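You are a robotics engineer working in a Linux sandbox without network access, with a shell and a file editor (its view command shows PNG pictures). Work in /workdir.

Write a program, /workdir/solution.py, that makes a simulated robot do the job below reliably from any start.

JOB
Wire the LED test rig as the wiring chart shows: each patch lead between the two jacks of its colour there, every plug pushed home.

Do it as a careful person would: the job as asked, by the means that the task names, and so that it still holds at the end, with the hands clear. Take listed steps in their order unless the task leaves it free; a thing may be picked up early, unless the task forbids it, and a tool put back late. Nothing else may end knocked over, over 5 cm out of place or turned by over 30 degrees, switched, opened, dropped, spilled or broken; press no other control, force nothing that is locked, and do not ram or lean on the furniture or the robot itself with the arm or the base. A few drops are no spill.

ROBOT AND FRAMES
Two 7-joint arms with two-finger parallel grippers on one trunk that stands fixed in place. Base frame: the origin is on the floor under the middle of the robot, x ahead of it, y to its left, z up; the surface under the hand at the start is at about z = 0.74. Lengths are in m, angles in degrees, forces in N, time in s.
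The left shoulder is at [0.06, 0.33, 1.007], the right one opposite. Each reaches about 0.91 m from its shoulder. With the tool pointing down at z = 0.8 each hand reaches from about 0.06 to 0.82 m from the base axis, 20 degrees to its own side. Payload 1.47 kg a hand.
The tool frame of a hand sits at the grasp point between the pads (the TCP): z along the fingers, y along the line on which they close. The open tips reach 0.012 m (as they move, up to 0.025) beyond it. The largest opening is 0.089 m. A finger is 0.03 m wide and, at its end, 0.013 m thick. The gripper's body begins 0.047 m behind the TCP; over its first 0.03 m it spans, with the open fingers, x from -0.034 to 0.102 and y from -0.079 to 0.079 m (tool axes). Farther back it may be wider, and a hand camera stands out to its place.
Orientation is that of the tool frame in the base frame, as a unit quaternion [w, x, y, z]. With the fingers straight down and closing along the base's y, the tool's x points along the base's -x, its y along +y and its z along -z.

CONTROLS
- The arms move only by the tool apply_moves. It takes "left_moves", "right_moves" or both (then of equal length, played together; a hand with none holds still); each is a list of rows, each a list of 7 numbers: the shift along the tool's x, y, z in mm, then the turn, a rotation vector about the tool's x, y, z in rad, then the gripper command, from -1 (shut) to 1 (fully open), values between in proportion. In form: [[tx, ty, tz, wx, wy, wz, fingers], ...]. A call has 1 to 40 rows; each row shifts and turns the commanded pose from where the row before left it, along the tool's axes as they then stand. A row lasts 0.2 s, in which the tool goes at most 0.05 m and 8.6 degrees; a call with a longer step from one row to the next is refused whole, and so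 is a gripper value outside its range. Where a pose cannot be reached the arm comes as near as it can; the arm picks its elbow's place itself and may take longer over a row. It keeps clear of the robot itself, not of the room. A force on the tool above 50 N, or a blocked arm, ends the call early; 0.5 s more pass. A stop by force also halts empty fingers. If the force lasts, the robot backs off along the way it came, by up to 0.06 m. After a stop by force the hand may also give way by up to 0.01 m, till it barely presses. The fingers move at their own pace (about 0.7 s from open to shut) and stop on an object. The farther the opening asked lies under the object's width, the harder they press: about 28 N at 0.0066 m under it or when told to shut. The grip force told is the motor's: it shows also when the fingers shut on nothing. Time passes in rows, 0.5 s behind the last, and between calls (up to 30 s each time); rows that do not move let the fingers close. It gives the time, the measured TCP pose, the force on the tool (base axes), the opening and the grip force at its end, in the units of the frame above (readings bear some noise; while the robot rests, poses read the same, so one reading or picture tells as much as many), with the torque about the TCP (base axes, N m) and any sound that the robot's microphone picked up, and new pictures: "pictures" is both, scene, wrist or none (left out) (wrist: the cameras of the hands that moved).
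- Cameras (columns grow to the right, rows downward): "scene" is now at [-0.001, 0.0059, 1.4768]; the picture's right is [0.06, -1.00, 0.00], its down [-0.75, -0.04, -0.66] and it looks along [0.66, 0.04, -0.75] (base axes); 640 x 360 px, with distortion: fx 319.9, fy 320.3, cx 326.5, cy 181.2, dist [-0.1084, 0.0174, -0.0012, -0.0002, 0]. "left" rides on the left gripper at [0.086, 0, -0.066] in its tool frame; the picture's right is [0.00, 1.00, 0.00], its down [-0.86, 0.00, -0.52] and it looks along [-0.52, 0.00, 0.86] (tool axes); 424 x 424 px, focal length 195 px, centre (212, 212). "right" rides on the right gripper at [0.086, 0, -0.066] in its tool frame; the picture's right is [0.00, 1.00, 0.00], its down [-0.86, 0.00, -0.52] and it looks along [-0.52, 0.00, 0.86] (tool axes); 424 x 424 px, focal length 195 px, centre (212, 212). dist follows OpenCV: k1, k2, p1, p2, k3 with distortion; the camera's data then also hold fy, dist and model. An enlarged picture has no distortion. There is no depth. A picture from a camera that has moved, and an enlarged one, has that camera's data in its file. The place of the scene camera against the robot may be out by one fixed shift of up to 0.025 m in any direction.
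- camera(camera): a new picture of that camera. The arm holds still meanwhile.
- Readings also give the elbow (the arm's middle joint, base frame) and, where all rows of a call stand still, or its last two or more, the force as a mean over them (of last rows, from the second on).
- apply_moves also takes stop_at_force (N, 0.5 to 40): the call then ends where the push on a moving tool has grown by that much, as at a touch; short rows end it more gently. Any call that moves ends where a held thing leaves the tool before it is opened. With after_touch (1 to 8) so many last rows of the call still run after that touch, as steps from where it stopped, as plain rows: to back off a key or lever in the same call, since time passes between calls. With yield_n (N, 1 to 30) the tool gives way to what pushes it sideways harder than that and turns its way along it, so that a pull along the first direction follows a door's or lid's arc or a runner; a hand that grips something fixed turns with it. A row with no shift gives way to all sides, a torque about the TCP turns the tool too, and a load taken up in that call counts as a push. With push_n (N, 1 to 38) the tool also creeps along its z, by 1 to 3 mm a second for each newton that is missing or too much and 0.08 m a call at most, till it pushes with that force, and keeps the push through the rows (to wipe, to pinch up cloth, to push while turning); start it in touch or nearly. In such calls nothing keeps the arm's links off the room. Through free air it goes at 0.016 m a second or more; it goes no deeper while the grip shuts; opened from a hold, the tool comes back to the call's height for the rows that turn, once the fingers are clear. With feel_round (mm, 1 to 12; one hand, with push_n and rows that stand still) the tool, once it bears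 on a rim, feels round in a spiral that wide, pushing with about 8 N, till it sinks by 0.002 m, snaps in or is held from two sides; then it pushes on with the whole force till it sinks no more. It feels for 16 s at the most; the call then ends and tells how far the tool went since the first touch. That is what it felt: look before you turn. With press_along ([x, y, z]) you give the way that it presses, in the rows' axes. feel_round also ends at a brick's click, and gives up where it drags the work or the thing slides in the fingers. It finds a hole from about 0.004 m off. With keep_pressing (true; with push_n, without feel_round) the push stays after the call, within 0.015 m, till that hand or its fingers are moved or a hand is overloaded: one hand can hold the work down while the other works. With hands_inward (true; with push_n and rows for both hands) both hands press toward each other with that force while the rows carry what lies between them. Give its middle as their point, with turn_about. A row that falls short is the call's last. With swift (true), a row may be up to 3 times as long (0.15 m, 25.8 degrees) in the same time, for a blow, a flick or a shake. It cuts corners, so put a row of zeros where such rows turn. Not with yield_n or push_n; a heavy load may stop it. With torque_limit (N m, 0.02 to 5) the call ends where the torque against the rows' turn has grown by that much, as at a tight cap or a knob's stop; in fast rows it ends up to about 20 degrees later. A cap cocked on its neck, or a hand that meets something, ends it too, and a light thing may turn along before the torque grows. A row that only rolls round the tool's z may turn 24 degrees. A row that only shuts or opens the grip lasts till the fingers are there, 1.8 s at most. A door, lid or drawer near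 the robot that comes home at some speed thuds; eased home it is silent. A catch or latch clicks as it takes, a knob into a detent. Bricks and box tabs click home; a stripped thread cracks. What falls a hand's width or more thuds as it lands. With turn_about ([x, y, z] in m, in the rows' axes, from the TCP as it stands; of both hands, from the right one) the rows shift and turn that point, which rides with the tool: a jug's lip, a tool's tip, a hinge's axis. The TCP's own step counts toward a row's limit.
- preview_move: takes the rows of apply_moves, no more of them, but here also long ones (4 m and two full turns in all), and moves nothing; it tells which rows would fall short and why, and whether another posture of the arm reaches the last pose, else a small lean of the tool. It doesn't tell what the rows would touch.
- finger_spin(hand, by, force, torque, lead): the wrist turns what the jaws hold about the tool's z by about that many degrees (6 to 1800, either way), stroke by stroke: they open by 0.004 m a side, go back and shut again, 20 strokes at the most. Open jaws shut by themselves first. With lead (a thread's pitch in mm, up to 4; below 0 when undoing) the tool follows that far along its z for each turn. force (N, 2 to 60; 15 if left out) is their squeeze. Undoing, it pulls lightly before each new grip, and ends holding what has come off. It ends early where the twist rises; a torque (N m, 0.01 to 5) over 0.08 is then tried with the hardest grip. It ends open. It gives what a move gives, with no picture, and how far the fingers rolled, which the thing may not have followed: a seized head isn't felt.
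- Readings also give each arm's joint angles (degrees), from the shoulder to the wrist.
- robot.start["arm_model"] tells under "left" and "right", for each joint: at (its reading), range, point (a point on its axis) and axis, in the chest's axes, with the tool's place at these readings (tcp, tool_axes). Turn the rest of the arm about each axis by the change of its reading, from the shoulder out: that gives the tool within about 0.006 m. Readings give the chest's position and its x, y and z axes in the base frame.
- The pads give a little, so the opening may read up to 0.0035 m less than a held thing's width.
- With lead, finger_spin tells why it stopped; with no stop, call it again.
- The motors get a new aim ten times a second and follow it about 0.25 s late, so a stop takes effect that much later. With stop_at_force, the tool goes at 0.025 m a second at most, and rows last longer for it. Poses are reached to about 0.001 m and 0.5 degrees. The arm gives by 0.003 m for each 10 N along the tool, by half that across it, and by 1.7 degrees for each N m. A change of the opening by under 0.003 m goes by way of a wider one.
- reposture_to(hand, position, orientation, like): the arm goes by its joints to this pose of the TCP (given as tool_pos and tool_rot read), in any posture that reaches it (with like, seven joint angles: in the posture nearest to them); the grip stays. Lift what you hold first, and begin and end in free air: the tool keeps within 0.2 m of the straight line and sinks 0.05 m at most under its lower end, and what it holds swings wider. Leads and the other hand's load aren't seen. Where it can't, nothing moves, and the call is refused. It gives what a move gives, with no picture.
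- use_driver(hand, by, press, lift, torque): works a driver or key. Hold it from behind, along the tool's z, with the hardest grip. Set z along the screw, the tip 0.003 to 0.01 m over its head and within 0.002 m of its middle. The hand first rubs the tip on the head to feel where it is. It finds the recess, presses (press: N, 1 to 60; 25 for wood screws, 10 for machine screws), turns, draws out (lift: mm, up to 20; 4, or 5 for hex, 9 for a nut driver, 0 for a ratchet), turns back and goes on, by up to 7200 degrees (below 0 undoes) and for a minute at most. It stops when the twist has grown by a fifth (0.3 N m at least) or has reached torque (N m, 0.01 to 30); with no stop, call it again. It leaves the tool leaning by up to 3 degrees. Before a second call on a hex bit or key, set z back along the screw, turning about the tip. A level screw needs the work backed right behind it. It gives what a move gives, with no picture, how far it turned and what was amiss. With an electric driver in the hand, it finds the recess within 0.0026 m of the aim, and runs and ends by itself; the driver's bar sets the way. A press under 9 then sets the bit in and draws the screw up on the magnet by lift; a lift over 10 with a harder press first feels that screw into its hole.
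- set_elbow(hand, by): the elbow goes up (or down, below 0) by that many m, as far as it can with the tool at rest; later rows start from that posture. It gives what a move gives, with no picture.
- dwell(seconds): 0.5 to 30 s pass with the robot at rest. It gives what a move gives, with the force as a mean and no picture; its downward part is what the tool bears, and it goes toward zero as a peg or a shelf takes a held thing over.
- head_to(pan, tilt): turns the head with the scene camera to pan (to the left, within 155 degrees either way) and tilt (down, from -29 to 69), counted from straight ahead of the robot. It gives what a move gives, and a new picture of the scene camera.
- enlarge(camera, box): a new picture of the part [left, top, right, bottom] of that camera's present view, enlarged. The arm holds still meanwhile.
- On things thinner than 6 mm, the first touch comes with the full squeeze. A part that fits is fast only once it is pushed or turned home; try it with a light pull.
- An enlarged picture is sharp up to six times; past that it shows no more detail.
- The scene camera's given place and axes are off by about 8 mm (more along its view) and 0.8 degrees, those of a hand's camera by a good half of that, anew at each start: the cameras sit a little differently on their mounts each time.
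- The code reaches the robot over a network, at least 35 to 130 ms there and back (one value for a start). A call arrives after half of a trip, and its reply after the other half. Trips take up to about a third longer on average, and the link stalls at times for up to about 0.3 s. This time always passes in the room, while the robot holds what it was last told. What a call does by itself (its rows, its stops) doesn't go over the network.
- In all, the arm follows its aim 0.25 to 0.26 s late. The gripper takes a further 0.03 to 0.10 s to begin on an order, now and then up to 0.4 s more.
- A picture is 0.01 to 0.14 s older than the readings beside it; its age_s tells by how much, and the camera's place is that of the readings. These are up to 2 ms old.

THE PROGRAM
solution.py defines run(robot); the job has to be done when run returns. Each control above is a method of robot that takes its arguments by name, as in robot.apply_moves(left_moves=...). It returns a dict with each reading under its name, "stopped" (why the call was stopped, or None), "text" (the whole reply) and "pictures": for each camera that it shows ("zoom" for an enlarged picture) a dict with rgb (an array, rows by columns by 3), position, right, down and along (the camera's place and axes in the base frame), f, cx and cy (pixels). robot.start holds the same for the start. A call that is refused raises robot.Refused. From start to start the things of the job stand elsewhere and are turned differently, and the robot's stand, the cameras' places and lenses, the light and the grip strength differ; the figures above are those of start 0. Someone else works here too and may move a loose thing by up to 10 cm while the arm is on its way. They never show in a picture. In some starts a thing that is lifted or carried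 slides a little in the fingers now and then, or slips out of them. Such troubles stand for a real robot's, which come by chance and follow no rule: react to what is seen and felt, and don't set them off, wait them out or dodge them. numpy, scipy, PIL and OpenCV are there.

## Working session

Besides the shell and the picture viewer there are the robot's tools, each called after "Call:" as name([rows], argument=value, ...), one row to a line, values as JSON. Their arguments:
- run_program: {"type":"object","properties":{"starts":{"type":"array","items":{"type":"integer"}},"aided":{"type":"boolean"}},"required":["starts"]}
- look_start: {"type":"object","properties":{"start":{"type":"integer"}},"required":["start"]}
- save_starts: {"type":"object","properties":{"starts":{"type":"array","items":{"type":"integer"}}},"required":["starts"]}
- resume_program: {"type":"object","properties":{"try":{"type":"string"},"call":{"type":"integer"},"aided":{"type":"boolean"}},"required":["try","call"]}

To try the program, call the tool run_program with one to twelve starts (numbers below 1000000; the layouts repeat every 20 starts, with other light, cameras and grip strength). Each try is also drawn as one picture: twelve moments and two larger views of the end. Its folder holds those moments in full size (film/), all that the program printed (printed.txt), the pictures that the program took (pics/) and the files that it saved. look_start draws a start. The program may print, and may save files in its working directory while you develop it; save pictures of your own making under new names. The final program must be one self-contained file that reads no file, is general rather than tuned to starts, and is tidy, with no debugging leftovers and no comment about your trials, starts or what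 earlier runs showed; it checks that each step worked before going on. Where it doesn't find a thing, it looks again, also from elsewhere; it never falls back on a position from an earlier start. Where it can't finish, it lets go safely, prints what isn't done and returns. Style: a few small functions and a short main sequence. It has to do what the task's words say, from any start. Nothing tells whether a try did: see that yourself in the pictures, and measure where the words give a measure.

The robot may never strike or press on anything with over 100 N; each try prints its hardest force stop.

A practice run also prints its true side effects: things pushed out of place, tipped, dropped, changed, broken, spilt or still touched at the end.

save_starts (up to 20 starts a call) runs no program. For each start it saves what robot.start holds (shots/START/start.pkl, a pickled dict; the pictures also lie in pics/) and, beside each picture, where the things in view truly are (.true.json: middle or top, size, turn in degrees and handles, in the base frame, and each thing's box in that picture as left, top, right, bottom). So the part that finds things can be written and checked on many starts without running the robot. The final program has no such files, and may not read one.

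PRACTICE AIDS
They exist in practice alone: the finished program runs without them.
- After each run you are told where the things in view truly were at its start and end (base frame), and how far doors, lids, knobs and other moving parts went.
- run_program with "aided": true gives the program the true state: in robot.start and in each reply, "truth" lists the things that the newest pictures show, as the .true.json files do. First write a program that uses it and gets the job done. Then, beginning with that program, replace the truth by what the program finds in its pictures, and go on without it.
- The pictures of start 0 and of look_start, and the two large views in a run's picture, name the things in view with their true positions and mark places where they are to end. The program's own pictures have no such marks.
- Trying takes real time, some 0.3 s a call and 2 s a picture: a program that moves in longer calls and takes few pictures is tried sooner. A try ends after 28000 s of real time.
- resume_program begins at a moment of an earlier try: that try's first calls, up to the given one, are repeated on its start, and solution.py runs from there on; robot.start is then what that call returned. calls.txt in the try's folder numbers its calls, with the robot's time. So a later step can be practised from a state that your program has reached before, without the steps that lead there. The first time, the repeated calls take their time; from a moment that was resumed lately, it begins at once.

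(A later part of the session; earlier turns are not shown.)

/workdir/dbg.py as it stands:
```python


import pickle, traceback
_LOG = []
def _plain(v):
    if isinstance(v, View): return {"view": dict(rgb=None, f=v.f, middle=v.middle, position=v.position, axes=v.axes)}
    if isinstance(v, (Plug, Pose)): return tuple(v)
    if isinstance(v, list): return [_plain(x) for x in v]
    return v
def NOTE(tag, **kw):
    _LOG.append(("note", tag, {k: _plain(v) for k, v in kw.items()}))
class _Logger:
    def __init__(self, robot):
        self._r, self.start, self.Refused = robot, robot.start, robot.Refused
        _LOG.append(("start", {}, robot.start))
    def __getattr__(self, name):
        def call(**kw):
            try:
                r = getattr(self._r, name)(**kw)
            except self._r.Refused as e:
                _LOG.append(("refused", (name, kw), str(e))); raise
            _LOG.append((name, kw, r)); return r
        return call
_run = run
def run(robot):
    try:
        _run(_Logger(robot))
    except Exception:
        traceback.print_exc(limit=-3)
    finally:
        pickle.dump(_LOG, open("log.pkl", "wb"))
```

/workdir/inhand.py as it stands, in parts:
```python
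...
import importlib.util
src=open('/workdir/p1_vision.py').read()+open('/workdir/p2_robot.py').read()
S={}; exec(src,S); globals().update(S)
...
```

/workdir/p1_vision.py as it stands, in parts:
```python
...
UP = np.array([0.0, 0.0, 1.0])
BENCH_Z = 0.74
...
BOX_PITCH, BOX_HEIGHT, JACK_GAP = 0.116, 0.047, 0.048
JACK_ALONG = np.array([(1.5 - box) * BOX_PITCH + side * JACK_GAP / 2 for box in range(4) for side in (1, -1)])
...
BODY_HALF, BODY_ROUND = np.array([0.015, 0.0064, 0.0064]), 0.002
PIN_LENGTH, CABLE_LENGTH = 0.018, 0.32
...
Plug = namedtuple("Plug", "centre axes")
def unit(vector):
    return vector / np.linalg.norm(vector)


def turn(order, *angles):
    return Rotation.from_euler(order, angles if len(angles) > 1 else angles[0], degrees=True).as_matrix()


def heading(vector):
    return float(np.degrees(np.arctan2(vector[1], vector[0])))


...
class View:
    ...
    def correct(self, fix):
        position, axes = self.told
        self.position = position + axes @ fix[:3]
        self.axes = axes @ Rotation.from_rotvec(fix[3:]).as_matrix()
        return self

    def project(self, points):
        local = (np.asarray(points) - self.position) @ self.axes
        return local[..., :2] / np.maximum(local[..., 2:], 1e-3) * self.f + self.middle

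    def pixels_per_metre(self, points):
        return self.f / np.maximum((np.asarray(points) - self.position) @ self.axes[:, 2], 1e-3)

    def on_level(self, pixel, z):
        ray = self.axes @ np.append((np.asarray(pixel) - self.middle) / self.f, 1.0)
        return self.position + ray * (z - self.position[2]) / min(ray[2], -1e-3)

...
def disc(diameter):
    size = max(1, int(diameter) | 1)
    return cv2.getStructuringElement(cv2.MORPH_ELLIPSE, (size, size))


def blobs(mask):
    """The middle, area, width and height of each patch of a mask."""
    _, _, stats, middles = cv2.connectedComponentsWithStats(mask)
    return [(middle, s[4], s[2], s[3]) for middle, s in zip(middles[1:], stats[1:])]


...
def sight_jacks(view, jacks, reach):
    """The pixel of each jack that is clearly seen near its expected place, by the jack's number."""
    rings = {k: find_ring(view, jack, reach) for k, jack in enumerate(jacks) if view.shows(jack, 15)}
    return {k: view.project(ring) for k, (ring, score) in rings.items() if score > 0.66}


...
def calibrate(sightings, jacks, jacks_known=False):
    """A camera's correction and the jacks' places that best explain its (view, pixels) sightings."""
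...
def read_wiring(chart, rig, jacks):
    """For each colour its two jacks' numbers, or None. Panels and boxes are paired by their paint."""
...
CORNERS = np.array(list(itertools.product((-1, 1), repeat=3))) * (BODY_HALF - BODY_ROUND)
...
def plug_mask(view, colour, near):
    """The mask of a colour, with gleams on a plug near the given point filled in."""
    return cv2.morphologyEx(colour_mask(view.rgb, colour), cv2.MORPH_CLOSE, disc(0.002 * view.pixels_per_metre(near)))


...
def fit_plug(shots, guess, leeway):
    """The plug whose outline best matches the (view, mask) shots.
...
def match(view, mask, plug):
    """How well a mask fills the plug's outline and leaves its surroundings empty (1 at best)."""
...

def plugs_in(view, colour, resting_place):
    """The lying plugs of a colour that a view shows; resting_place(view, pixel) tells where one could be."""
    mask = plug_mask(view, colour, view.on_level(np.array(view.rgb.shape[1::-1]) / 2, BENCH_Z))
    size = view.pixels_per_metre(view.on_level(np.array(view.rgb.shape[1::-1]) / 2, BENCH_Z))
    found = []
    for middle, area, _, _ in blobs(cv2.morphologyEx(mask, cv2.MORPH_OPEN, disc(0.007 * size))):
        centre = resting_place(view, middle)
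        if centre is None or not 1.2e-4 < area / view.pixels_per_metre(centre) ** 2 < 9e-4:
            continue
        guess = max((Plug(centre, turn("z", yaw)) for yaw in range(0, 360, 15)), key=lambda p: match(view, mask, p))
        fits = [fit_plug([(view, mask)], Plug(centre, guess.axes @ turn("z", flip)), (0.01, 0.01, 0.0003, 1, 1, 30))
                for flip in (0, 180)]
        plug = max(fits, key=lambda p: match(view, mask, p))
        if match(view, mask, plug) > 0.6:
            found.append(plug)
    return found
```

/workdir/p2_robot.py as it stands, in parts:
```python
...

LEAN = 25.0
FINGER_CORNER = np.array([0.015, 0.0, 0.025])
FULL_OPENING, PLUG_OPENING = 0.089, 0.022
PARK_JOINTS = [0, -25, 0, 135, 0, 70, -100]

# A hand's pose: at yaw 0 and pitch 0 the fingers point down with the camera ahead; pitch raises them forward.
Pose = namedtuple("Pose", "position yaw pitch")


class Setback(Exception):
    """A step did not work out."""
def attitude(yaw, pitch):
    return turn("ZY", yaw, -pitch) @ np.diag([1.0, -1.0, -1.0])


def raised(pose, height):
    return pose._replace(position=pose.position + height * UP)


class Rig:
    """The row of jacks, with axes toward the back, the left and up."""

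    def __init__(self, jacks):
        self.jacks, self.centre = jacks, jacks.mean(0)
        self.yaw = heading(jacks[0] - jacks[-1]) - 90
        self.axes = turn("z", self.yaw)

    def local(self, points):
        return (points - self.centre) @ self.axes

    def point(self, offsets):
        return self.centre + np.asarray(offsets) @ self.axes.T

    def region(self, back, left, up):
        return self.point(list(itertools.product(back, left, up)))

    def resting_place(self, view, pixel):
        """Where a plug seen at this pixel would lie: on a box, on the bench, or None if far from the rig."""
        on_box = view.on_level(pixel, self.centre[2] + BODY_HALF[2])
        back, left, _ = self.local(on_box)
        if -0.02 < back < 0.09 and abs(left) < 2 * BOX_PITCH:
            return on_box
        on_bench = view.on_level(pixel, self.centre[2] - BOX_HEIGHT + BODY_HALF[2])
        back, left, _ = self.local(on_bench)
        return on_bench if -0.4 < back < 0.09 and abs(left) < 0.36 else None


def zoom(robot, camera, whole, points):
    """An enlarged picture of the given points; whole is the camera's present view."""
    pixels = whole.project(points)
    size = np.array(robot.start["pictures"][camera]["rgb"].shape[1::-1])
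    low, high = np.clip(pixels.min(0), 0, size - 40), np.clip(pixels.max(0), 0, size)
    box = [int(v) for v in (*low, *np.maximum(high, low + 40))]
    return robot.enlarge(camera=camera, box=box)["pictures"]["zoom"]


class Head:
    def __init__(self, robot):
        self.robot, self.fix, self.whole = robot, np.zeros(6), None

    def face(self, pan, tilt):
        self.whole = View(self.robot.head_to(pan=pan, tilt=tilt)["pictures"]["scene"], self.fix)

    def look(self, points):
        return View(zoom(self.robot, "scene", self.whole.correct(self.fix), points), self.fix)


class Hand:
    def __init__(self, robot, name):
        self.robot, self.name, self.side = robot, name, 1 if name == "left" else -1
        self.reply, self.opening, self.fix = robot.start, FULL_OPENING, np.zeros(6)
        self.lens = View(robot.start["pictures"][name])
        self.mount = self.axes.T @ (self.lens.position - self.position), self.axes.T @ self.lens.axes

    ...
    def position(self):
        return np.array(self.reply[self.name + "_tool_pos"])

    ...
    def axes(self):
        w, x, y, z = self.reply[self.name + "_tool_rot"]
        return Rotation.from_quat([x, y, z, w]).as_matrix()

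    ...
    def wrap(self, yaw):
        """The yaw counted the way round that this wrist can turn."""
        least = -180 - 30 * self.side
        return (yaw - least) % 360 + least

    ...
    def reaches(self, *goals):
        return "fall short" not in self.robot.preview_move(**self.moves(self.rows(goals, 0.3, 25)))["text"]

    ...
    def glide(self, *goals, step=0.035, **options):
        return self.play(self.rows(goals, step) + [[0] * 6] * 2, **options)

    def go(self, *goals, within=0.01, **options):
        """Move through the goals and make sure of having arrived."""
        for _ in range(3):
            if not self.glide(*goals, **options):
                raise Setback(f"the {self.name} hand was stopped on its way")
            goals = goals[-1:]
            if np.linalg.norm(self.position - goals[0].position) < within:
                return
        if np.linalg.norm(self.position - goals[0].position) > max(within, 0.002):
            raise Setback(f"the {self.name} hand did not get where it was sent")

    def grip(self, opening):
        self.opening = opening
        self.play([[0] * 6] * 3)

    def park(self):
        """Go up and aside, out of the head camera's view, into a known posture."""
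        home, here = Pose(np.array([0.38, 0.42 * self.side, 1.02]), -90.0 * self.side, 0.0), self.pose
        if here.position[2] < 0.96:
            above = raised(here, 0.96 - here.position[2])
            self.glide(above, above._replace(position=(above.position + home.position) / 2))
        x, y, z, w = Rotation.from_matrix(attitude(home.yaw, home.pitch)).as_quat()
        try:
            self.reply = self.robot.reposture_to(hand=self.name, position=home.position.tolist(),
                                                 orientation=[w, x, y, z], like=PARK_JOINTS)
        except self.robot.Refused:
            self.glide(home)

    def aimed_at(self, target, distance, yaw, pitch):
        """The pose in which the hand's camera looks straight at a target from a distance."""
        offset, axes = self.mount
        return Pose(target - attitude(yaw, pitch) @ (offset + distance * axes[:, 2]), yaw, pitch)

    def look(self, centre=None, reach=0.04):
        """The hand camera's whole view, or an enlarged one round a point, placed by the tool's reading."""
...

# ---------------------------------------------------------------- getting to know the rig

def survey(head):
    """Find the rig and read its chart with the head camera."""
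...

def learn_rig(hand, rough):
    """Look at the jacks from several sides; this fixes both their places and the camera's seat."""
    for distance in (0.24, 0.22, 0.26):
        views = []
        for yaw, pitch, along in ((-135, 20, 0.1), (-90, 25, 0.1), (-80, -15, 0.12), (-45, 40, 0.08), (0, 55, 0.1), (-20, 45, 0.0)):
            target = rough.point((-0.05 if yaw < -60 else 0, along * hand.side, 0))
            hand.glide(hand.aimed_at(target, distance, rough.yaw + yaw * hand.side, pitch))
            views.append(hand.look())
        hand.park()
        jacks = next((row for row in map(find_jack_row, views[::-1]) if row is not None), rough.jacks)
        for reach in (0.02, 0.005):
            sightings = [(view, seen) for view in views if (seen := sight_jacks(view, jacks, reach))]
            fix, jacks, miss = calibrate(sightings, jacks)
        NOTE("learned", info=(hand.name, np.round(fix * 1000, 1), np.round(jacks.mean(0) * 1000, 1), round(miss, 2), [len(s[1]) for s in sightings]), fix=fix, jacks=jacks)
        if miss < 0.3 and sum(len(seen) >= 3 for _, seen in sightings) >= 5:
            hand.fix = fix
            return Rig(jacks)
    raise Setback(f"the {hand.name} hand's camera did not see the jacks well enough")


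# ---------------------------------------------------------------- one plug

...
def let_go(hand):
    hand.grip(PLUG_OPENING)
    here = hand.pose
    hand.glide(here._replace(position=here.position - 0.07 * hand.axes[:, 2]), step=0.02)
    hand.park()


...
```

```bash
cd /workdir && cp p2_robot.py p2_v2.py && python3 - <<'EOF'
s=open('p1_vision.py').read()
a=s.index('def plugs_in')
s=s[:a]+'''def clutter(view, mask, plug):
    """The share of a ring round a plug that has its colour; a cable alone covers a twentieth."""
    ring = plug.centre + 0.03 * np.array([turn("z", yaw)[:, 0] for yaw in range(0, 360, 5)])
    pixels = view.project(ring[None]).astype(np.float32)
    return float(cv2.remap(mask, pixels[..., 0], pixels[..., 1], cv2.INTER_NEAREST).mean())


def plugs_in(view, colour, resting_place):
    """The lying plugs of a colour in a view, as (score, plug); resting_place tells where one could be."""
    middle = view.on_level(np.array(view.rgb.shape[1::-1]) / 2, BENCH_Z)
    mask, found = plug_mask(view, colour, middle), []
    for pixel, area, _, _ in blobs(cv2.morphologyEx(mask, cv2.MORPH_OPEN, disc(0.007 * view.pixels_per_metre(middle)))):
        centre = resting_place(view, pixel)
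        if centre is None or not 1.2e-4 < area / view.pixels_per_metre(centre) ** 2 < 9e-4:
            continue
        guess = max((Plug(centre, turn("z", yaw)) for yaw in range(0, 360, 15)), key=lambda p: match(view, mask, p))
        fits = [fit_plug([(view, mask)], Plug(centre, guess.axes @ turn("z", flip)), (0.01, 0.01, 0.0003, 1, 1, 30))
                for flip in (0, 180)]
        plug = max(fits, key=lambda p: match(view, mask, p))
        found.append((match(view, mask, plug) - 2 * max(0.0, clutter(view, mask, plug) - 0.06), plug))
    return sorted((item for item in found if item[0] > 0.5), key=lambda item: -item[0])


def held_ends(view, colour, plug):
    """The picture rows where a plug between the fingers begins and ends, or None.

    The far end lies in shade, so it is found as the first sharp edge past the well-lit part."""
    column, mm = view.project(plug.centre)[0], view.pixels_per_metre(plug.centre) / 1000

    def band(picture, left, right):
        return picture[:, int(column + left * mm):int(column + right * mm) + 1]

    mask = plug_mask(view, colour, plug.centre)
    shoulders = np.minimum(band(mask, -5.3, -4.3).mean(1), band(mask, 4.3, 5.3).mean(1)) > 0.5
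    runs = np.flatnonzero(np.diff(np.pad(shoulders, 1))).reshape(-1, 2)
    top, lit = max(runs, key=np.ptp, default=(0, 0))
    if lit - top < 3 * mm:
        return None
    lit = top + np.argmax(np.append(band(mask, -3.5, 3.5)[top:].mean(1), 0) < 0.3)
    shades = cv2.GaussianBlur(np.log(band(view.rgb, -3.5, 3.5) + 10.0), (0, 0), 0.2 * mm)
    first = max(0, int(lit - 1.5 * mm))
    steps = np.linalg.norm(np.median(np.gradient(shades, axis=0), axis=1), axis=1)[first:int(lit + 9 * mm)]
    rise = np.argmax(steps > 0.5 * steps.max())
    return np.array([top - 0.5, first + rise + np.argmax(steps[rise:rise + int(mm)])])


def fit_held(view, ends, guess):
    """A held plug, slid and turned between the fingers so that it begins and ends in the given rows."""
    def moved(x):
        return Plug(guess.centre + guess.axes @ (0.001 * x[0], 0, 0.003 * x[1]), guess.axes @ turn("y", 3 * x[2]))

    def errors(x):
        corners = moved(x).centre + CORNERS @ moved(x).axes.T
        rows, scale = view.project(corners)[:, 1], view.pixels_per_metre(corners)
        misses = np.array([(rows - BODY_ROUND * scale).min(), (rows + BODY_ROUND * scale).max()]) - ends
        return np.append(misses / (0.0002 * scale.mean()), x)

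    return moved(least_squares(errors, np.zeros(3)).x)
'''
open('p1_vision.py','w').write(s)

s=open('p2_robot.py').read()
a=s.index('class Rig:'); b=s.index('def zoom')
s=s[:a]+'''class Rig:
    """The row of jacks and which of them are filled, with axes toward the back, the left and up."""

    def __init__(self, jacks):
        self.jacks, self.centre, self.filled = jacks, jacks.mean(0), set()
        self.yaw = heading(jacks[0] - jacks[-1]) - 90
        self.axes = turn("z", self.yaw)

    def local(self, points):
        return (points - self.centre) @ self.axes

    def point(self, offsets):
        return self.centre + np.asarray(offsets) @ self.axes.T

    def region(self, back, left, up):
        return self.point(list(itertools.product(back, left, up)))

    def standing(self, number, lift=0.0):
        """A plug as it stands in a jack."""
        return Plug(self.jacks[number] + (BODY_HALF[0] + 0.0005 + lift) * UP, self.axes @ turn("y", 90))

    def resting_place(self, view, pixel):
        """Where a loose plug seen at this pixel would lie, on a box or on the bench; or None."""
        for plug in map(self.standing, self.filled):
            if np.linalg.norm(view.project(plug.centre) - pixel) < 0.008 * view.pixels_per_metre(plug.centre):
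                return None
        on_box = view.on_level(pixel, self.centre[2] + BODY_HALF[2])
        back, left, _ = self.local(on_box)
        if -0.02 < back < 0.08 and abs(left) < 2 * BOX_PITCH:
            return on_box
        on_bench = view.on_level(pixel, self.centre[2] - BOX_HEIGHT + BODY_HALF[2])
        back, left, _ = self.local(on_bench)
        return on_bench if -0.3 < back < 0.15 and abs(left) < 0.38 else None

    def intrusion(self, pose):
        """How deep a hand in this pose would reach into the chart, the trays, a plugged plug or the boxes."""
        back, left, up = self.local(pose.position + HAND_OUTLINE @ attitude(pose.yaw, pose.pitch).T).T
        to_plug = np.min([np.hypot(back, left - JACK_ALONG[n]) for n in self.filled] + [np.ones_like(up)], axis=0)
        zones = [back > 0.16, left > 0.285, to_plug < 0.012, (abs(back - 0.03) < 0.051) & (abs(left) < 0.226)]
        return float(np.max(np.select(zones, [0.25, 0.03, 0.045, 0.0], -BOX_HEIGHT) - up))


'''+s[b:]
a=s.index('LEAN = 25.0'); b=s.index("# A hand's pose")
s=s[:a]+'''LEAN, STEEPEST = 25.0, 71.0
FULL_OPENING, PLUG_OPENING = 0.089, 0.022
PARK_JOINTS = [0, -25, 0, 135, 0, 70, -100]

# The hand in the tool's axes, in slices of (z, least x, greatest x, half width) from the fingertips to the wrist.
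FINGER_END, FINGER_HALF = 0.025, 0.015
HAND_SLICES = ((0.025, -0.015, 0.015, 0.018), (0.018, -0.015, 0.015, 0.025), (-0.02, -0.015, 0.015, 0.047),
               (-0.042, -0.015, 0.015, 0.088), (-0.05, -0.035, 0.075, 0.02), (-0.065, 0.075, 0.102, 0.015),
               (-0.15, -0.05, 0.05, 0.05), (-0.25, -0.05, 0.05, 0.05))
HAND_OUTLINE = np.array([(x, y, z) for z, least, most, half in HAND_SLICES
                         for x in np.linspace(least, most, 7) for y in np.linspace(-half, half, 13)])

'''+s[b:]
s=s.replace('''        self.reply, self.opening, self.fix = robot.start, FULL_OPENING, np.zeros(6)''','''        self.reply, self.opening, self.fix = robot.start, PLUG_OPENING, np.zeros(6)''')
a=s.index('    def go(self'); b=s.index('    def grip(')
s=s[:a]+'''    def go(self, *goals, within=0.01, step=0.035):
        """Move through the goals and make sure of having arrived."""
        goal = goals[-1]
        for _ in range(4):
            if not self.glide(*goals, step=step):
                raise Setback(f"the {self.name} hand was stopped on its way")
            miss = goal.position - self.position
            if np.linalg.norm(miss) < within:
                return
            goals = [goal._replace(position=self.position + 0.75 * miss)]
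        if np.linalg.norm(miss) > max(within, 0.003):
            raise Setback(f"the {self.name} hand did not get where it was sent")

'''+s[b:]
s=s.replace('''        home, here = Pose(np.array([0.38, 0.42 * self.side, 1.02]), -90.0 * self.side, 0.0), self.pose
''','''        home, here = Pose(np.array([0.38, 0.42 * self.side, 1.02]), -90.0 * self.side, 0.0), self.pose
        if np.linalg.norm(here.position - home.position) < 0.01:
            return
''')
s=s.replace('''    def aimed_at(''','''    def let_go(self):
        self.grip(PLUG_OPENING)
        if self.position[2] < 0.9:
            self.glide(self.pose._replace(position=self.position - 0.09 * self.axes[:, 2]), step=0.02)
        self.park()

    def aimed_at(''')
a=s.index('# ---------------------------------------------------------------- getting to know'); b=s.index('def learn_rig'); c=s.index('# ---------------------------------------------------------------- one plug')
s=s[:a]+'''def views_of(head, hands, region, pitch):
    """Views of a region for as long as more are asked for: by the head, then by each hand."""
    yield head.look(region)
    for hand, shift in itertools.product(hands, (0.1, -0.05)):
        target = region.mean(0) + (0, shift * hand.side, 0)
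        hand.glide(hand.aimed_at(target, 0.36, -40 * hand.side, pitch))
        view = hand.look(target, 0.24)
        hand.park()
        yield view


def first_found(findings, what):
    for finding in findings:
        if finding is not None:
            return finding
    raise Setback(f"{what} was not found")


# ---------------------------------------------------------------- getting to know the rig

'''+s[b:c]+'''def survey(head, hands):
    """Find the rig, calibrate all cameras on it and read the chart."""
    head.face(-3, 48)
    bench = np.array(list(itertools.product((0.45, 0.85), (-0.45, 0.35), (BENCH_Z,))))
    rough = Rig(first_found(map(find_jack_row, views_of(head, hands, bench, 40)), "the rig"))
    left = learn_rig(hands[0], rough)
    rig = Rig((left.jacks + learn_rig(hands[1], left).jacks) / 2)
    head.face(heading(rig.centre), 48)
    boxes = head.look(rough.region((-0.03, 0.09), (-0.26, 0.26), (0,)))
    seen = sight_jacks(boxes, rough.jacks, 0.012)
    if len(seen) >= 5:
        head.fix = calibrate([(boxes, seen)], rig.jacks, jacks_known=True)[0]
    charts = views_of(head, hands, rig.region((0.12, 0.26), (-0.3, 0.3), (0.02, 0.24)), 75)
    return rig, first_found((read_wiring(chart, boxes.correct(head.fix), rig.jacks) for chart in charts), "the chart")


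'''+open('/dev/stdin').read() if False else s[:a]+'''def views_of(head, hands, region, pitch):
    """Views of a region for as long as more are asked for: by the head, then by each hand."""
    yield head.look(region)
    for hand, shift in itertools.product(hands, (0.1, -0.05)):
        target = region.mean(0) + (0, shift * hand.side, 0)
        hand.glide(hand.aimed_at(target, 0.36, -40 * hand.side, pitch))
        view = hand.look(target, 0.24)
        hand.park()
        yield view


def first_found(findings, what):
    for finding in findings:
        if finding is not None:
            return finding
    raise Setback(f"{what} was not found")


# ---------------------------------------------------------------- getting to know the rig

'''+s[b:c]+'''def survey(head, hands):
    """Find the rig, calibrate all cameras on it and read the chart."""
    head.face(-3, 48)
    bench = np.array(list(itertools.product((0.45, 0.85), (-0.45, 0.35), (BENCH_Z,))))
    rough = Rig(first_found(map(find_jack_row, views_of(head, hands, bench, 40)), "the rig"))
    left = learn_rig(hands[0], rough)
    rig = Rig((left.jacks + learn_rig(hands[1], left).jacks) / 2)
    head.face(heading(rig.centre), 48)
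    boxes = head.look(rough.region((-0.03, 0.09), (-0.26, 0.26), (0,)))
    seen = sight_jacks(boxes, rough.jacks, 0.012)
    if len(seen) >= 5:
        head.fix = calibrate([(boxes, seen)], rig.jacks, jacks_known=True)[0]
    charts = views_of(head, hands, rig.region((0.12, 0.26), (-0.3, 0.3), (0.02, 0.24)), 75)
    return rig, first_found((read_wiring(chart, boxes.correct(head.fix), rig.jacks) for chart in charts), "the chart")
'''
open('p2_robot.py','w').write(s)
EOF
cat > p3_job.py <<'EOF'


# ---------------------------------------------------------------- choosing what to do

# One plug to be plugged: the jack's number, where the lead's other end is, and the other loose plugs.
Job = namedtuple("Job", "colour plug number other_end neighbours")


class Grasp(namedtuple("Grasp", "hand flip pitch")):
    """A way of taking a lying plug: at flip 0 the hand's camera is over the cable, at 180 over the pin."""

    def pose(self, plug):
        pin = plug.axes[:, 0]
        yaw = self.hand.wrap(heading(-pin) + self.flip)
        tips = plug.centre - 0.001 * pin + (0.0015 - BODY_HALF[2] + FINGER_HALF * abs(np.sin(np.radians(self.pitch)))) * UP
        return Pose(tips - FINGER_END * attitude(yaw, self.pitch)[:, 2], yaw, self.pitch)


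def in_hand(plug, position, axes):
    """A plug's pose in the tool's axes, once the fingers have centred it."""
    centre, pin = axes.T @ (plug.centre - position) * (1, 0, 1), unit(axes.T @ plug.axes[:, 0] * (1, 0, 1))
    return Plug(centre, np.column_stack([pin, (0, 1, 0), np.cross(pin, (0, 1, 0))]))


def pin_tip(plug):
    return plug.centre + (BODY_HALF[0] + PIN_LENGTH) * plug.axes[:, 0]


def upright_pitch(held):
    return float(np.degrees(np.arctan2(-held.axes[0, 0], held.axes[2, 0])))


def at_jack(hand, rig, number, held, offset):
    """The pose in which the held plug stands upright with its pin's tip at an offset from a jack."""
    jack = rig.jacks[number]
    yaw = rig.yaw + float(np.clip(0.4 * heading(jack - (0.06, 0.33 * hand.side, 0)), -15, 15))
    pitch = min(upright_pitch(held), STEEPEST)
    return Pose(jack + rig.axes @ offset - attitude(yaw, pitch) @ pin_tip(held), yaw, pitch)


def loose_plugs(head, hands, rig, free, thorough):
    """The loose plugs of each colour that has free jacks; the hands look too if any is missing or in doubt."""
    found = {colour: [] for colour in free}
    for count, view in enumerate(views_of(head, hands, rig.region((-0.28, 0.1), (-0.32, 0.32), (-BOX_HEIGHT,)), 31)):
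        NOTE("scan", view=view, home=sorted(rig.filled))
        for colour, jacks in free.items():
            best = []
            for score, plug in sorted(found[colour] + plugs_in(view, colour, rig.resting_place), key=lambda item: -item[0]):
                if all(np.linalg.norm((plug.centre - other.centre)[:2]) > 0.025 for _, other in best):
                    best.append((score, plug))
            found[colour] = best[:len(jacks)]
        if (count >= 3 or not thorough) and all(sum(score > 0.75 for score, _ in found[c]) == len(free[c]) for c in free):
            break
    return {colour: [plug for _, plug in plugs] for colour, plugs in found.items() if plugs}


def next_job(rig, wiring, free, loose, failures):
    """The rest of a half-plugged lead, else the lead nearest the rig; leads that keep failing wait."""
    if not loose:
        raise Setback("no loose plug was found")
    colour = min(loose, key=lambda c: (failures[c] // 3, len(free[c]), -np.mean([rig.local(p.centre)[0] for p in loose[c]])))
    plugs = sorted(loose[colour], key=lambda p: -rig.local(p.centre)[1])
    if len(plugs) == 2:
        choices = [(plugs[i], free[colour][i], plugs[1 - i].centre) for i in (0, 1)]
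        plug, number, other_end = min(choices, key=lambda choice: np.linalg.norm(rig.jacks[choice[1]] - choice[2]))
    else:
        plug, number = plugs[0], min(free[colour], key=lambda n: np.linalg.norm(rig.jacks[n] - plugs[0].centre))
        other_end = rig.jacks[sum(wiring[colour]) - number]
    return Job(colour, plug, number, other_end, [p for others in loose.values() for p in others if p is not plug])


def free_spot(rig, job):
    """A plug lying in front of the rig, near its present place, clear of the others and within its cable's reach."""
    def cost(spot):
        offset = rig.local(spot) - rig.local(job.other_end)
        room = min([np.linalg.norm(spot - p.centre) for p in job.neighbours] + [0.05])
        strain = max(0.0, np.linalg.norm(offset[:2]) - 0.25) + max(0.0, 0.1 - abs(offset[1]))
        return np.linalg.norm(spot - job.plug.centre) - 5 * room + 10 * strain

    spot = min(rig.region(np.arange(-0.19, -0.095, 0.01), np.arange(-0.22, 0.225, 0.01), (BODY_HALF[2] - BOX_HEIGHT,)), key=cost)
    return Plug(spot, rig.axes @ turn("z", 90 if rig.local(spot)[1] > rig.local(job.other_end)[1] else -90))


def plans(hands, rig, job, spot):
    """Grasps to try in turn, each with whether it serves for plugging in or only for moving the plug to the spot."""
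    plug = job.plug
    hands = sorted(hands, key=lambda hand: -hand.side * (plug.axes[1, 0] + 3 * plug.centre[1]))
    for hand in hands:
        grasp = Grasp(hand, 0, -LEAN)
        pose = grasp.pose(plug)
        held = in_hand(plug, pose.position, attitude(pose.yaw, pose.pitch))
        way = [at_jack(hand, rig, job.number, held, offset) for offset in (BEFORE_JACK, -PIN_LENGTH * UP)]
        if rig.local(plug.centre)[0] < -0.04 and rig.intrusion(pose) < 0.007 and hand.reaches(pose, *way):
            yield grasp, True
            break
    grasps = [Grasp(*choice) for choice in itertools.product(hands, (0, 180), (0, -LEAN, LEAN))]
    for grasp in sorted(grasps, key=lambda g: round(max(0.0, rig.intrusion(g.pose(plug)), rig.intrusion(g.pose(spot))), 3)):
        if grasp.hand.reaches(grasp.pose(plug), grasp.pose(spot)):
            yield grasp, False


# ---------------------------------------------------------------- handling one plug

def examine(grasp, rig, colour, plug):
    """Find a lying plug exactly, by a look from above and one from the pose before the grasp."""
    hand = grasp.hand
    for _ in range(3):
        over = hand.aimed_at(plug.centre, 0.2, grasp.pose(plug).yaw, 10)
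        hand.go(raised(over, 0.09), over)
        top = hand.look(plug.centre, 0.09)
        seen = [p for _, p in plugs_in(top, colour, rig.resting_place)]
        if not seen:
            break
        plug = min(seen, key=lambda p: np.linalg.norm(p.centre - plug.centre))
        hand.go(raised(grasp.pose(plug)._replace(pitch=-LEAN), 0.06))
        shots = [(view, plug_mask(view, colour, plug.centre)) for view in (top, hand.look(plug.centre))]
        for leeway in ((0.01, 0.01, 0.01, 30, 1, 20), (0.02, 0.02, 0.03, 30, 25, 30)):
            fitted = fit_plug(shots, plug, leeway)
            NOTE("examined", colour=colour, plug=fitted, views=[s[0] for s in shots], info=[round(match(view, mask, fitted), 2) for view, mask in shots])
            if min(match(view, mask, fitted) for view, mask in shots) > (0.75 if leeway[4] == 1 else 0.55):
                return fitted
    raise Setback(f"the {colour} plug was not where it had been seen")


def close_on(hand, pose):
    """Go down to a pose as far as is free and shut the fingers; tell by how much the hand stayed above it."""
    hand.glide(pose, step=0.004, stop_at_force=5)
    NOTE("down", err=hand.position - pose.position)
    hand.grip(0.0)
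    return hand.position[2] - pose.position[2]


def pick(grasp, rig, plug):
    """Take a plug by its body; return its pose in the tool's axes, or None."""
    hand = grasp.hand
    hand.go(raised(grasp.pose(plug), 0.018), within=0.0008)
    if close_on(hand, grasp.pose(plug)) > 0.002 and hand.holding and -0.08 < rig.local(plug.centre)[0] < -0.04:
        # The hand rests on a box: draw the plug out from there and take it deeper.
        plug = plug._replace(centre=plug.centre - 0.014 * rig.axes[:, 0])
        hand.go(raised(hand.pose._replace(position=hand.position - 0.014 * rig.axes[:, 0]), 0.001), step=0.005)
        hand.grip(PLUG_OPENING)
        close_on(hand, grasp.pose(plug))
    return in_hand(plug, hand.position, hand.axes) if hand.holding else None


def put_down(hand, pose):
    above = raised(pose, max(0.05, hand.position[2] - pose.position[2]))
    hand.go(above, raised(pose, 0.025), step=0.02)
    hand.glide(pose, step=0.003, stop_at_force=3)


def check_hold(hand, colour, held):
    """Where the plug now sits between the fingers, or None if it can't be plugged in from there."""
    guess = Plug(hand.position + hand.axes @ held.centre, hand.axes @ held.axes)
    view = hand.look(guess.centre, 0.03)
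    NOTE("hold", held=held, view=view)
    ends = held_ends(view, colour, guess)
    if ends is None:
        return None
    held = in_hand(fit_held(view, ends, guess), hand.position, hand.axes)
    NOTE("refit", held=held, info=(np.round(1000 * held.centre, 1), round(upright_pitch(held), 1)))
    return held if 50 < upright_pitch(held) < STEEPEST + 4 and held.centre[2] < FINGER_END + 0.006 else None


def push_home(hand, rig, number, held):
    """Push the pin down its jack; tell whether it snapped in or bottomed at its full depth."""
    ran = hand.glide(at_jack(hand, rig, number, held, -(PIN_LENGTH + 0.013) * UP), step=0.0015, stop_at_force=16)
    depth = (rig.jacks[number] - hand.position - hand.axes @ pin_tip(held))[2]
    NOTE("entered", tip=hand.position + hand.axes @ pin_tip(held) - rig.jacks[number])
    return hand.holding and ("snap" in hand.reply["text"] or (not ran and abs(depth - PIN_LENGTH) < 0.002))


def find_hole(hand, rig, number, held):
    """Dab the pin lightly on the jack, at its middle and then round it, till it sinks in."""
    hand.go(at_jack(hand, rig, number, held, 0.015 * UP), step=0.015)
    for back, left in DABS:
        hand.go(at_jack(hand, rig, number, held, (back, left, 0.004)), step=0.003, within=0.0005)
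        hand.glide(at_jack(hand, rig, number, held, (back, left, -0.008)), step=0.0008, stop_at_force=5)
        NOTE("dab", tip=hand.position + hand.axes @ pin_tip(held) - rig.jacks[number])
        if not hand.holding or (rig.jacks[number] - hand.position - hand.axes @ pin_tip(held))[2] > 0.003:
            return hand.holding
    return False


def plug_in(hand, rig, job, held):
    """Carry the held plug to its jack and push it home; tell whether that worked."""
    hand.go(raised(hand.pose, 0.05), step=0.02)
    for _ in range(2):
        hand.go(at_jack(hand, rig, job.number, held, BEFORE_JACK), step=0.02)
        held = check_hold(hand, job.colour, held) if hand.holding else None
        if held is None:
            return False
        if find_hole(hand, rig, job.number, held) and push_home(hand, rig, job.number, held):
            return True
        hand.go(at_jack(hand, rig, job.number, held, (0, 0, BEFORE_JACK[2])), step=0.004)
    hand.go(at_jack(hand, rig, job.number, held, BEFORE_JACK), step=0.02)
    return False


def do_job(hands, rig, job):
    """Plug one plug in, or else leave it lying where it is easier to take."""
    spot = free_spot(rig, job)
    for grasp, direct in itertools.islice(plans(hands, rig, job, spot), 3):
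        NOTE("event", info=(grasp.hand.name, grasp.flip, grasp.pitch, round(rig.intrusion(grasp.pose(job.plug)), 3), np.round(rig.local(job.plug.centre), 3), np.round(rig.local(spot.centre), 3))) if not direct else None
        hand = grasp.hand
        held = pick(grasp, rig, examine(grasp, rig, job.colour, job.plug))
        if held is None:
            hand.let_go()
            continue
        if not direct:
            hand.go(raised(hand.pose, 0.05), step=0.01)
        elif plug_in(hand, rig, job, held):
            rig.filled.add(job.number)
            return
        if hand.holding:
            put_down(hand, grasp.pose(spot))
        raise Setback(f"the {job.colour} plug has to be taken anew")
    raise Setback(f"the {job.colour} plug could not be taken")


def looks_home(view, rig, colour, number):
    mask = plug_mask(view, colour, rig.jacks[number])
    score, lift = max((match(view, mask, rig.standing(number, lift)), lift) for lift in np.arange(-0.004, 0.016, 0.002))
    return score > 0.6 and lift < 0.005


def press_again(hands, rig, number):
    """Take a plug that stands in its jack and push it home; tell whether it is there."""
    hand = hands[0 if rig.jacks[number][1] > 0 else 1]
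    lying = Plug(np.zeros(3), np.eye(3))
    pose = Grasp(hand, 0, -LEAN).pose(lying)
    held = in_hand(lying, pose.position, attitude(pose.yaw, pose.pitch))
    front = at_jack(hand, rig, number, held, (BEFORE_JACK[0], 0, -0.006))
    hand.go(raised(front, 0.1), front)
    hand.glide(at_jack(hand, rig, number, held, (0, 0, -0.006)), step=0.005, stop_at_force=6)
    hand.grip(0.0)
    return hand.holding and not hand.glide(raised(hand.pose, -0.028), step=0.0015, stop_at_force=16)


# ---------------------------------------------------------------- the job

def wire(head, hands, rig, wiring):
    """Plug in one plug after the other, and keep checking those that are in."""
    failures, pressed, troubled = dict.fromkeys(wiring, 0), [], False
    for _ in range(ROUNDS):
        try:
            view = head.look(rig.region((-0.03, 0.05), (-0.24, 0.24), (0, 0.05)))
            doubts = [n for colour, pair in wiring.items() for n in rig.filled & set(pair)
                      if n not in pressed and not looks_home(view, rig, colour, n)]
            free = {colour: sorted(set(pair) - rig.filled) for colour, pair in wiring.items() if set(pair) - rig.filled}
            if doubts:
                NOTE("event", info=("doubt", doubts))
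                pressed.append(doubts[0])
                if not press_again(hands, rig, doubts[0]):
                    rig.filled.remove(pressed.pop())
            elif free:
                job = next_job(rig, wiring, free, loose_plugs(head, hands, rig, free, troubled), failures)
                NOTE("job", colour=job.colour, plug=job.plug, number=job.number, info=(job.colour, job.number))
                failures[job.colour] += 1
                do_job(hands, rig, job)
                failures[job.colour] = 0
            else:
                return
        except (Setback, head.robot.Refused) as setback:
            NOTE("setback", info=str(setback))
            print(f"Trying again: {setback}.")
        troubled = any(count % 3 == 2 for count in failures.values())
        for hand in hands:
            hand.let_go()


def run(robot):
    head, hands = Head(robot), [Hand(robot, "left"), Hand(robot, "right")]
    for hand in hands:
        hand.park()
    try:
        rig, wiring = survey(head, hands)
    except (Setback, robot.Refused) as setback:
        print(f"Nothing is wired: {setback}.")
        return
    wire(head, hands, rig, wiring)
    undone = [colour for colour, pair in wiring.items() if set(pair) - rig.filled]
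    print(f"Not fully plugged in: {', '.join(undone)}." if undone else "All four leads are plugged in.")
EOF
python3 - <<'EOF'
s=open('/workdir/p2_robot.py').read()
s=s.replace("PARK_JOINTS = [0, -25, 0, 135, 0, 70, -100]\n","""PARK_JOINTS = [0, -25, 0, 135, 0, 70, -100]
ROUNDS = 30

# Offsets of a pin's tip from its jack (back, left, up): where it waits, and where it feels for the hole.
BEFORE_JACK = (-0.07, 0.0, 0.02)
DABS = 0.0018 * np.array([(0, 0), (1, 0), (-1, 0), (0, 1), (0, -1), (2, 0), (-2, 0)])
""")
s=s.replace('''    def let_go(self):
        self.grip(PLUG_OPENING)
''','''    def let_go(self):
        if self.opening != PLUG_OPENING:
            self.grip(PLUG_OPENING)
''')
open('/workdir/p2_robot.py','w').write(s)
EOF
cat > build.sh <<'EOF'
#!/bin/bash
cd /workdir
if [ "$1" = dbg ]; then cat p1_vision.py p2_robot.py p3_job.py dbg.py $2 > solution.py; else cat p1_vision.py p2_robot.py p3_job.py | grep -v '^ *NOTE(' > solution.py; fi
python3 -c "import ast;ast.parse(open('solution.py').read())"
EOF
sed -i "s/^src=.*/src=''.join(open('\/workdir\/'+f).read() for f in ('p1_vision.py','p2_robot.py','p3_job.py'))/" inhand.py
./build.sh dbg; python3 -m pyflakes solution.py 2>&1 | head; python3 -c "
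from inhand import *
h=type('H',(),dict(wrap=lambda s,y:y))()
l=Plug(np.zeros(3),np.eye(3)); p=Grasp(h,0,-25).pose(l); k=in_hand(l,p.position,attitude(p.yaw,p.pitch)); print(p,k.centre,upright_pitch(k),pin_tip(k))"; grep -n "^def \|^class \|^# ---" p2_robot.py
```

```text
python3.13: No module named pyflakes
Pose(position=array([-0., -0.,  0.]), yaw=-180.0, pitch=-25) [-0. -0.  0.] 65.0 [-0. -0.  0.]
3:# ---------------------------------------------------------------- the robot
26:class Setback(Exception):
30:def attitude(yaw, pitch):
34:def raised(pose, height):
38:class Rig:
80:def zoom(robot, camera, whole, points):
89:class Head:
100:class Hand:
221:def views_of(head, hands, region, pitch):
232:def first_found(findings, what):
239:# ---------------------------------------------------------------- getting to know the rig
241:def learn_rig(hand, rough):
261:def survey(head, hands):
```

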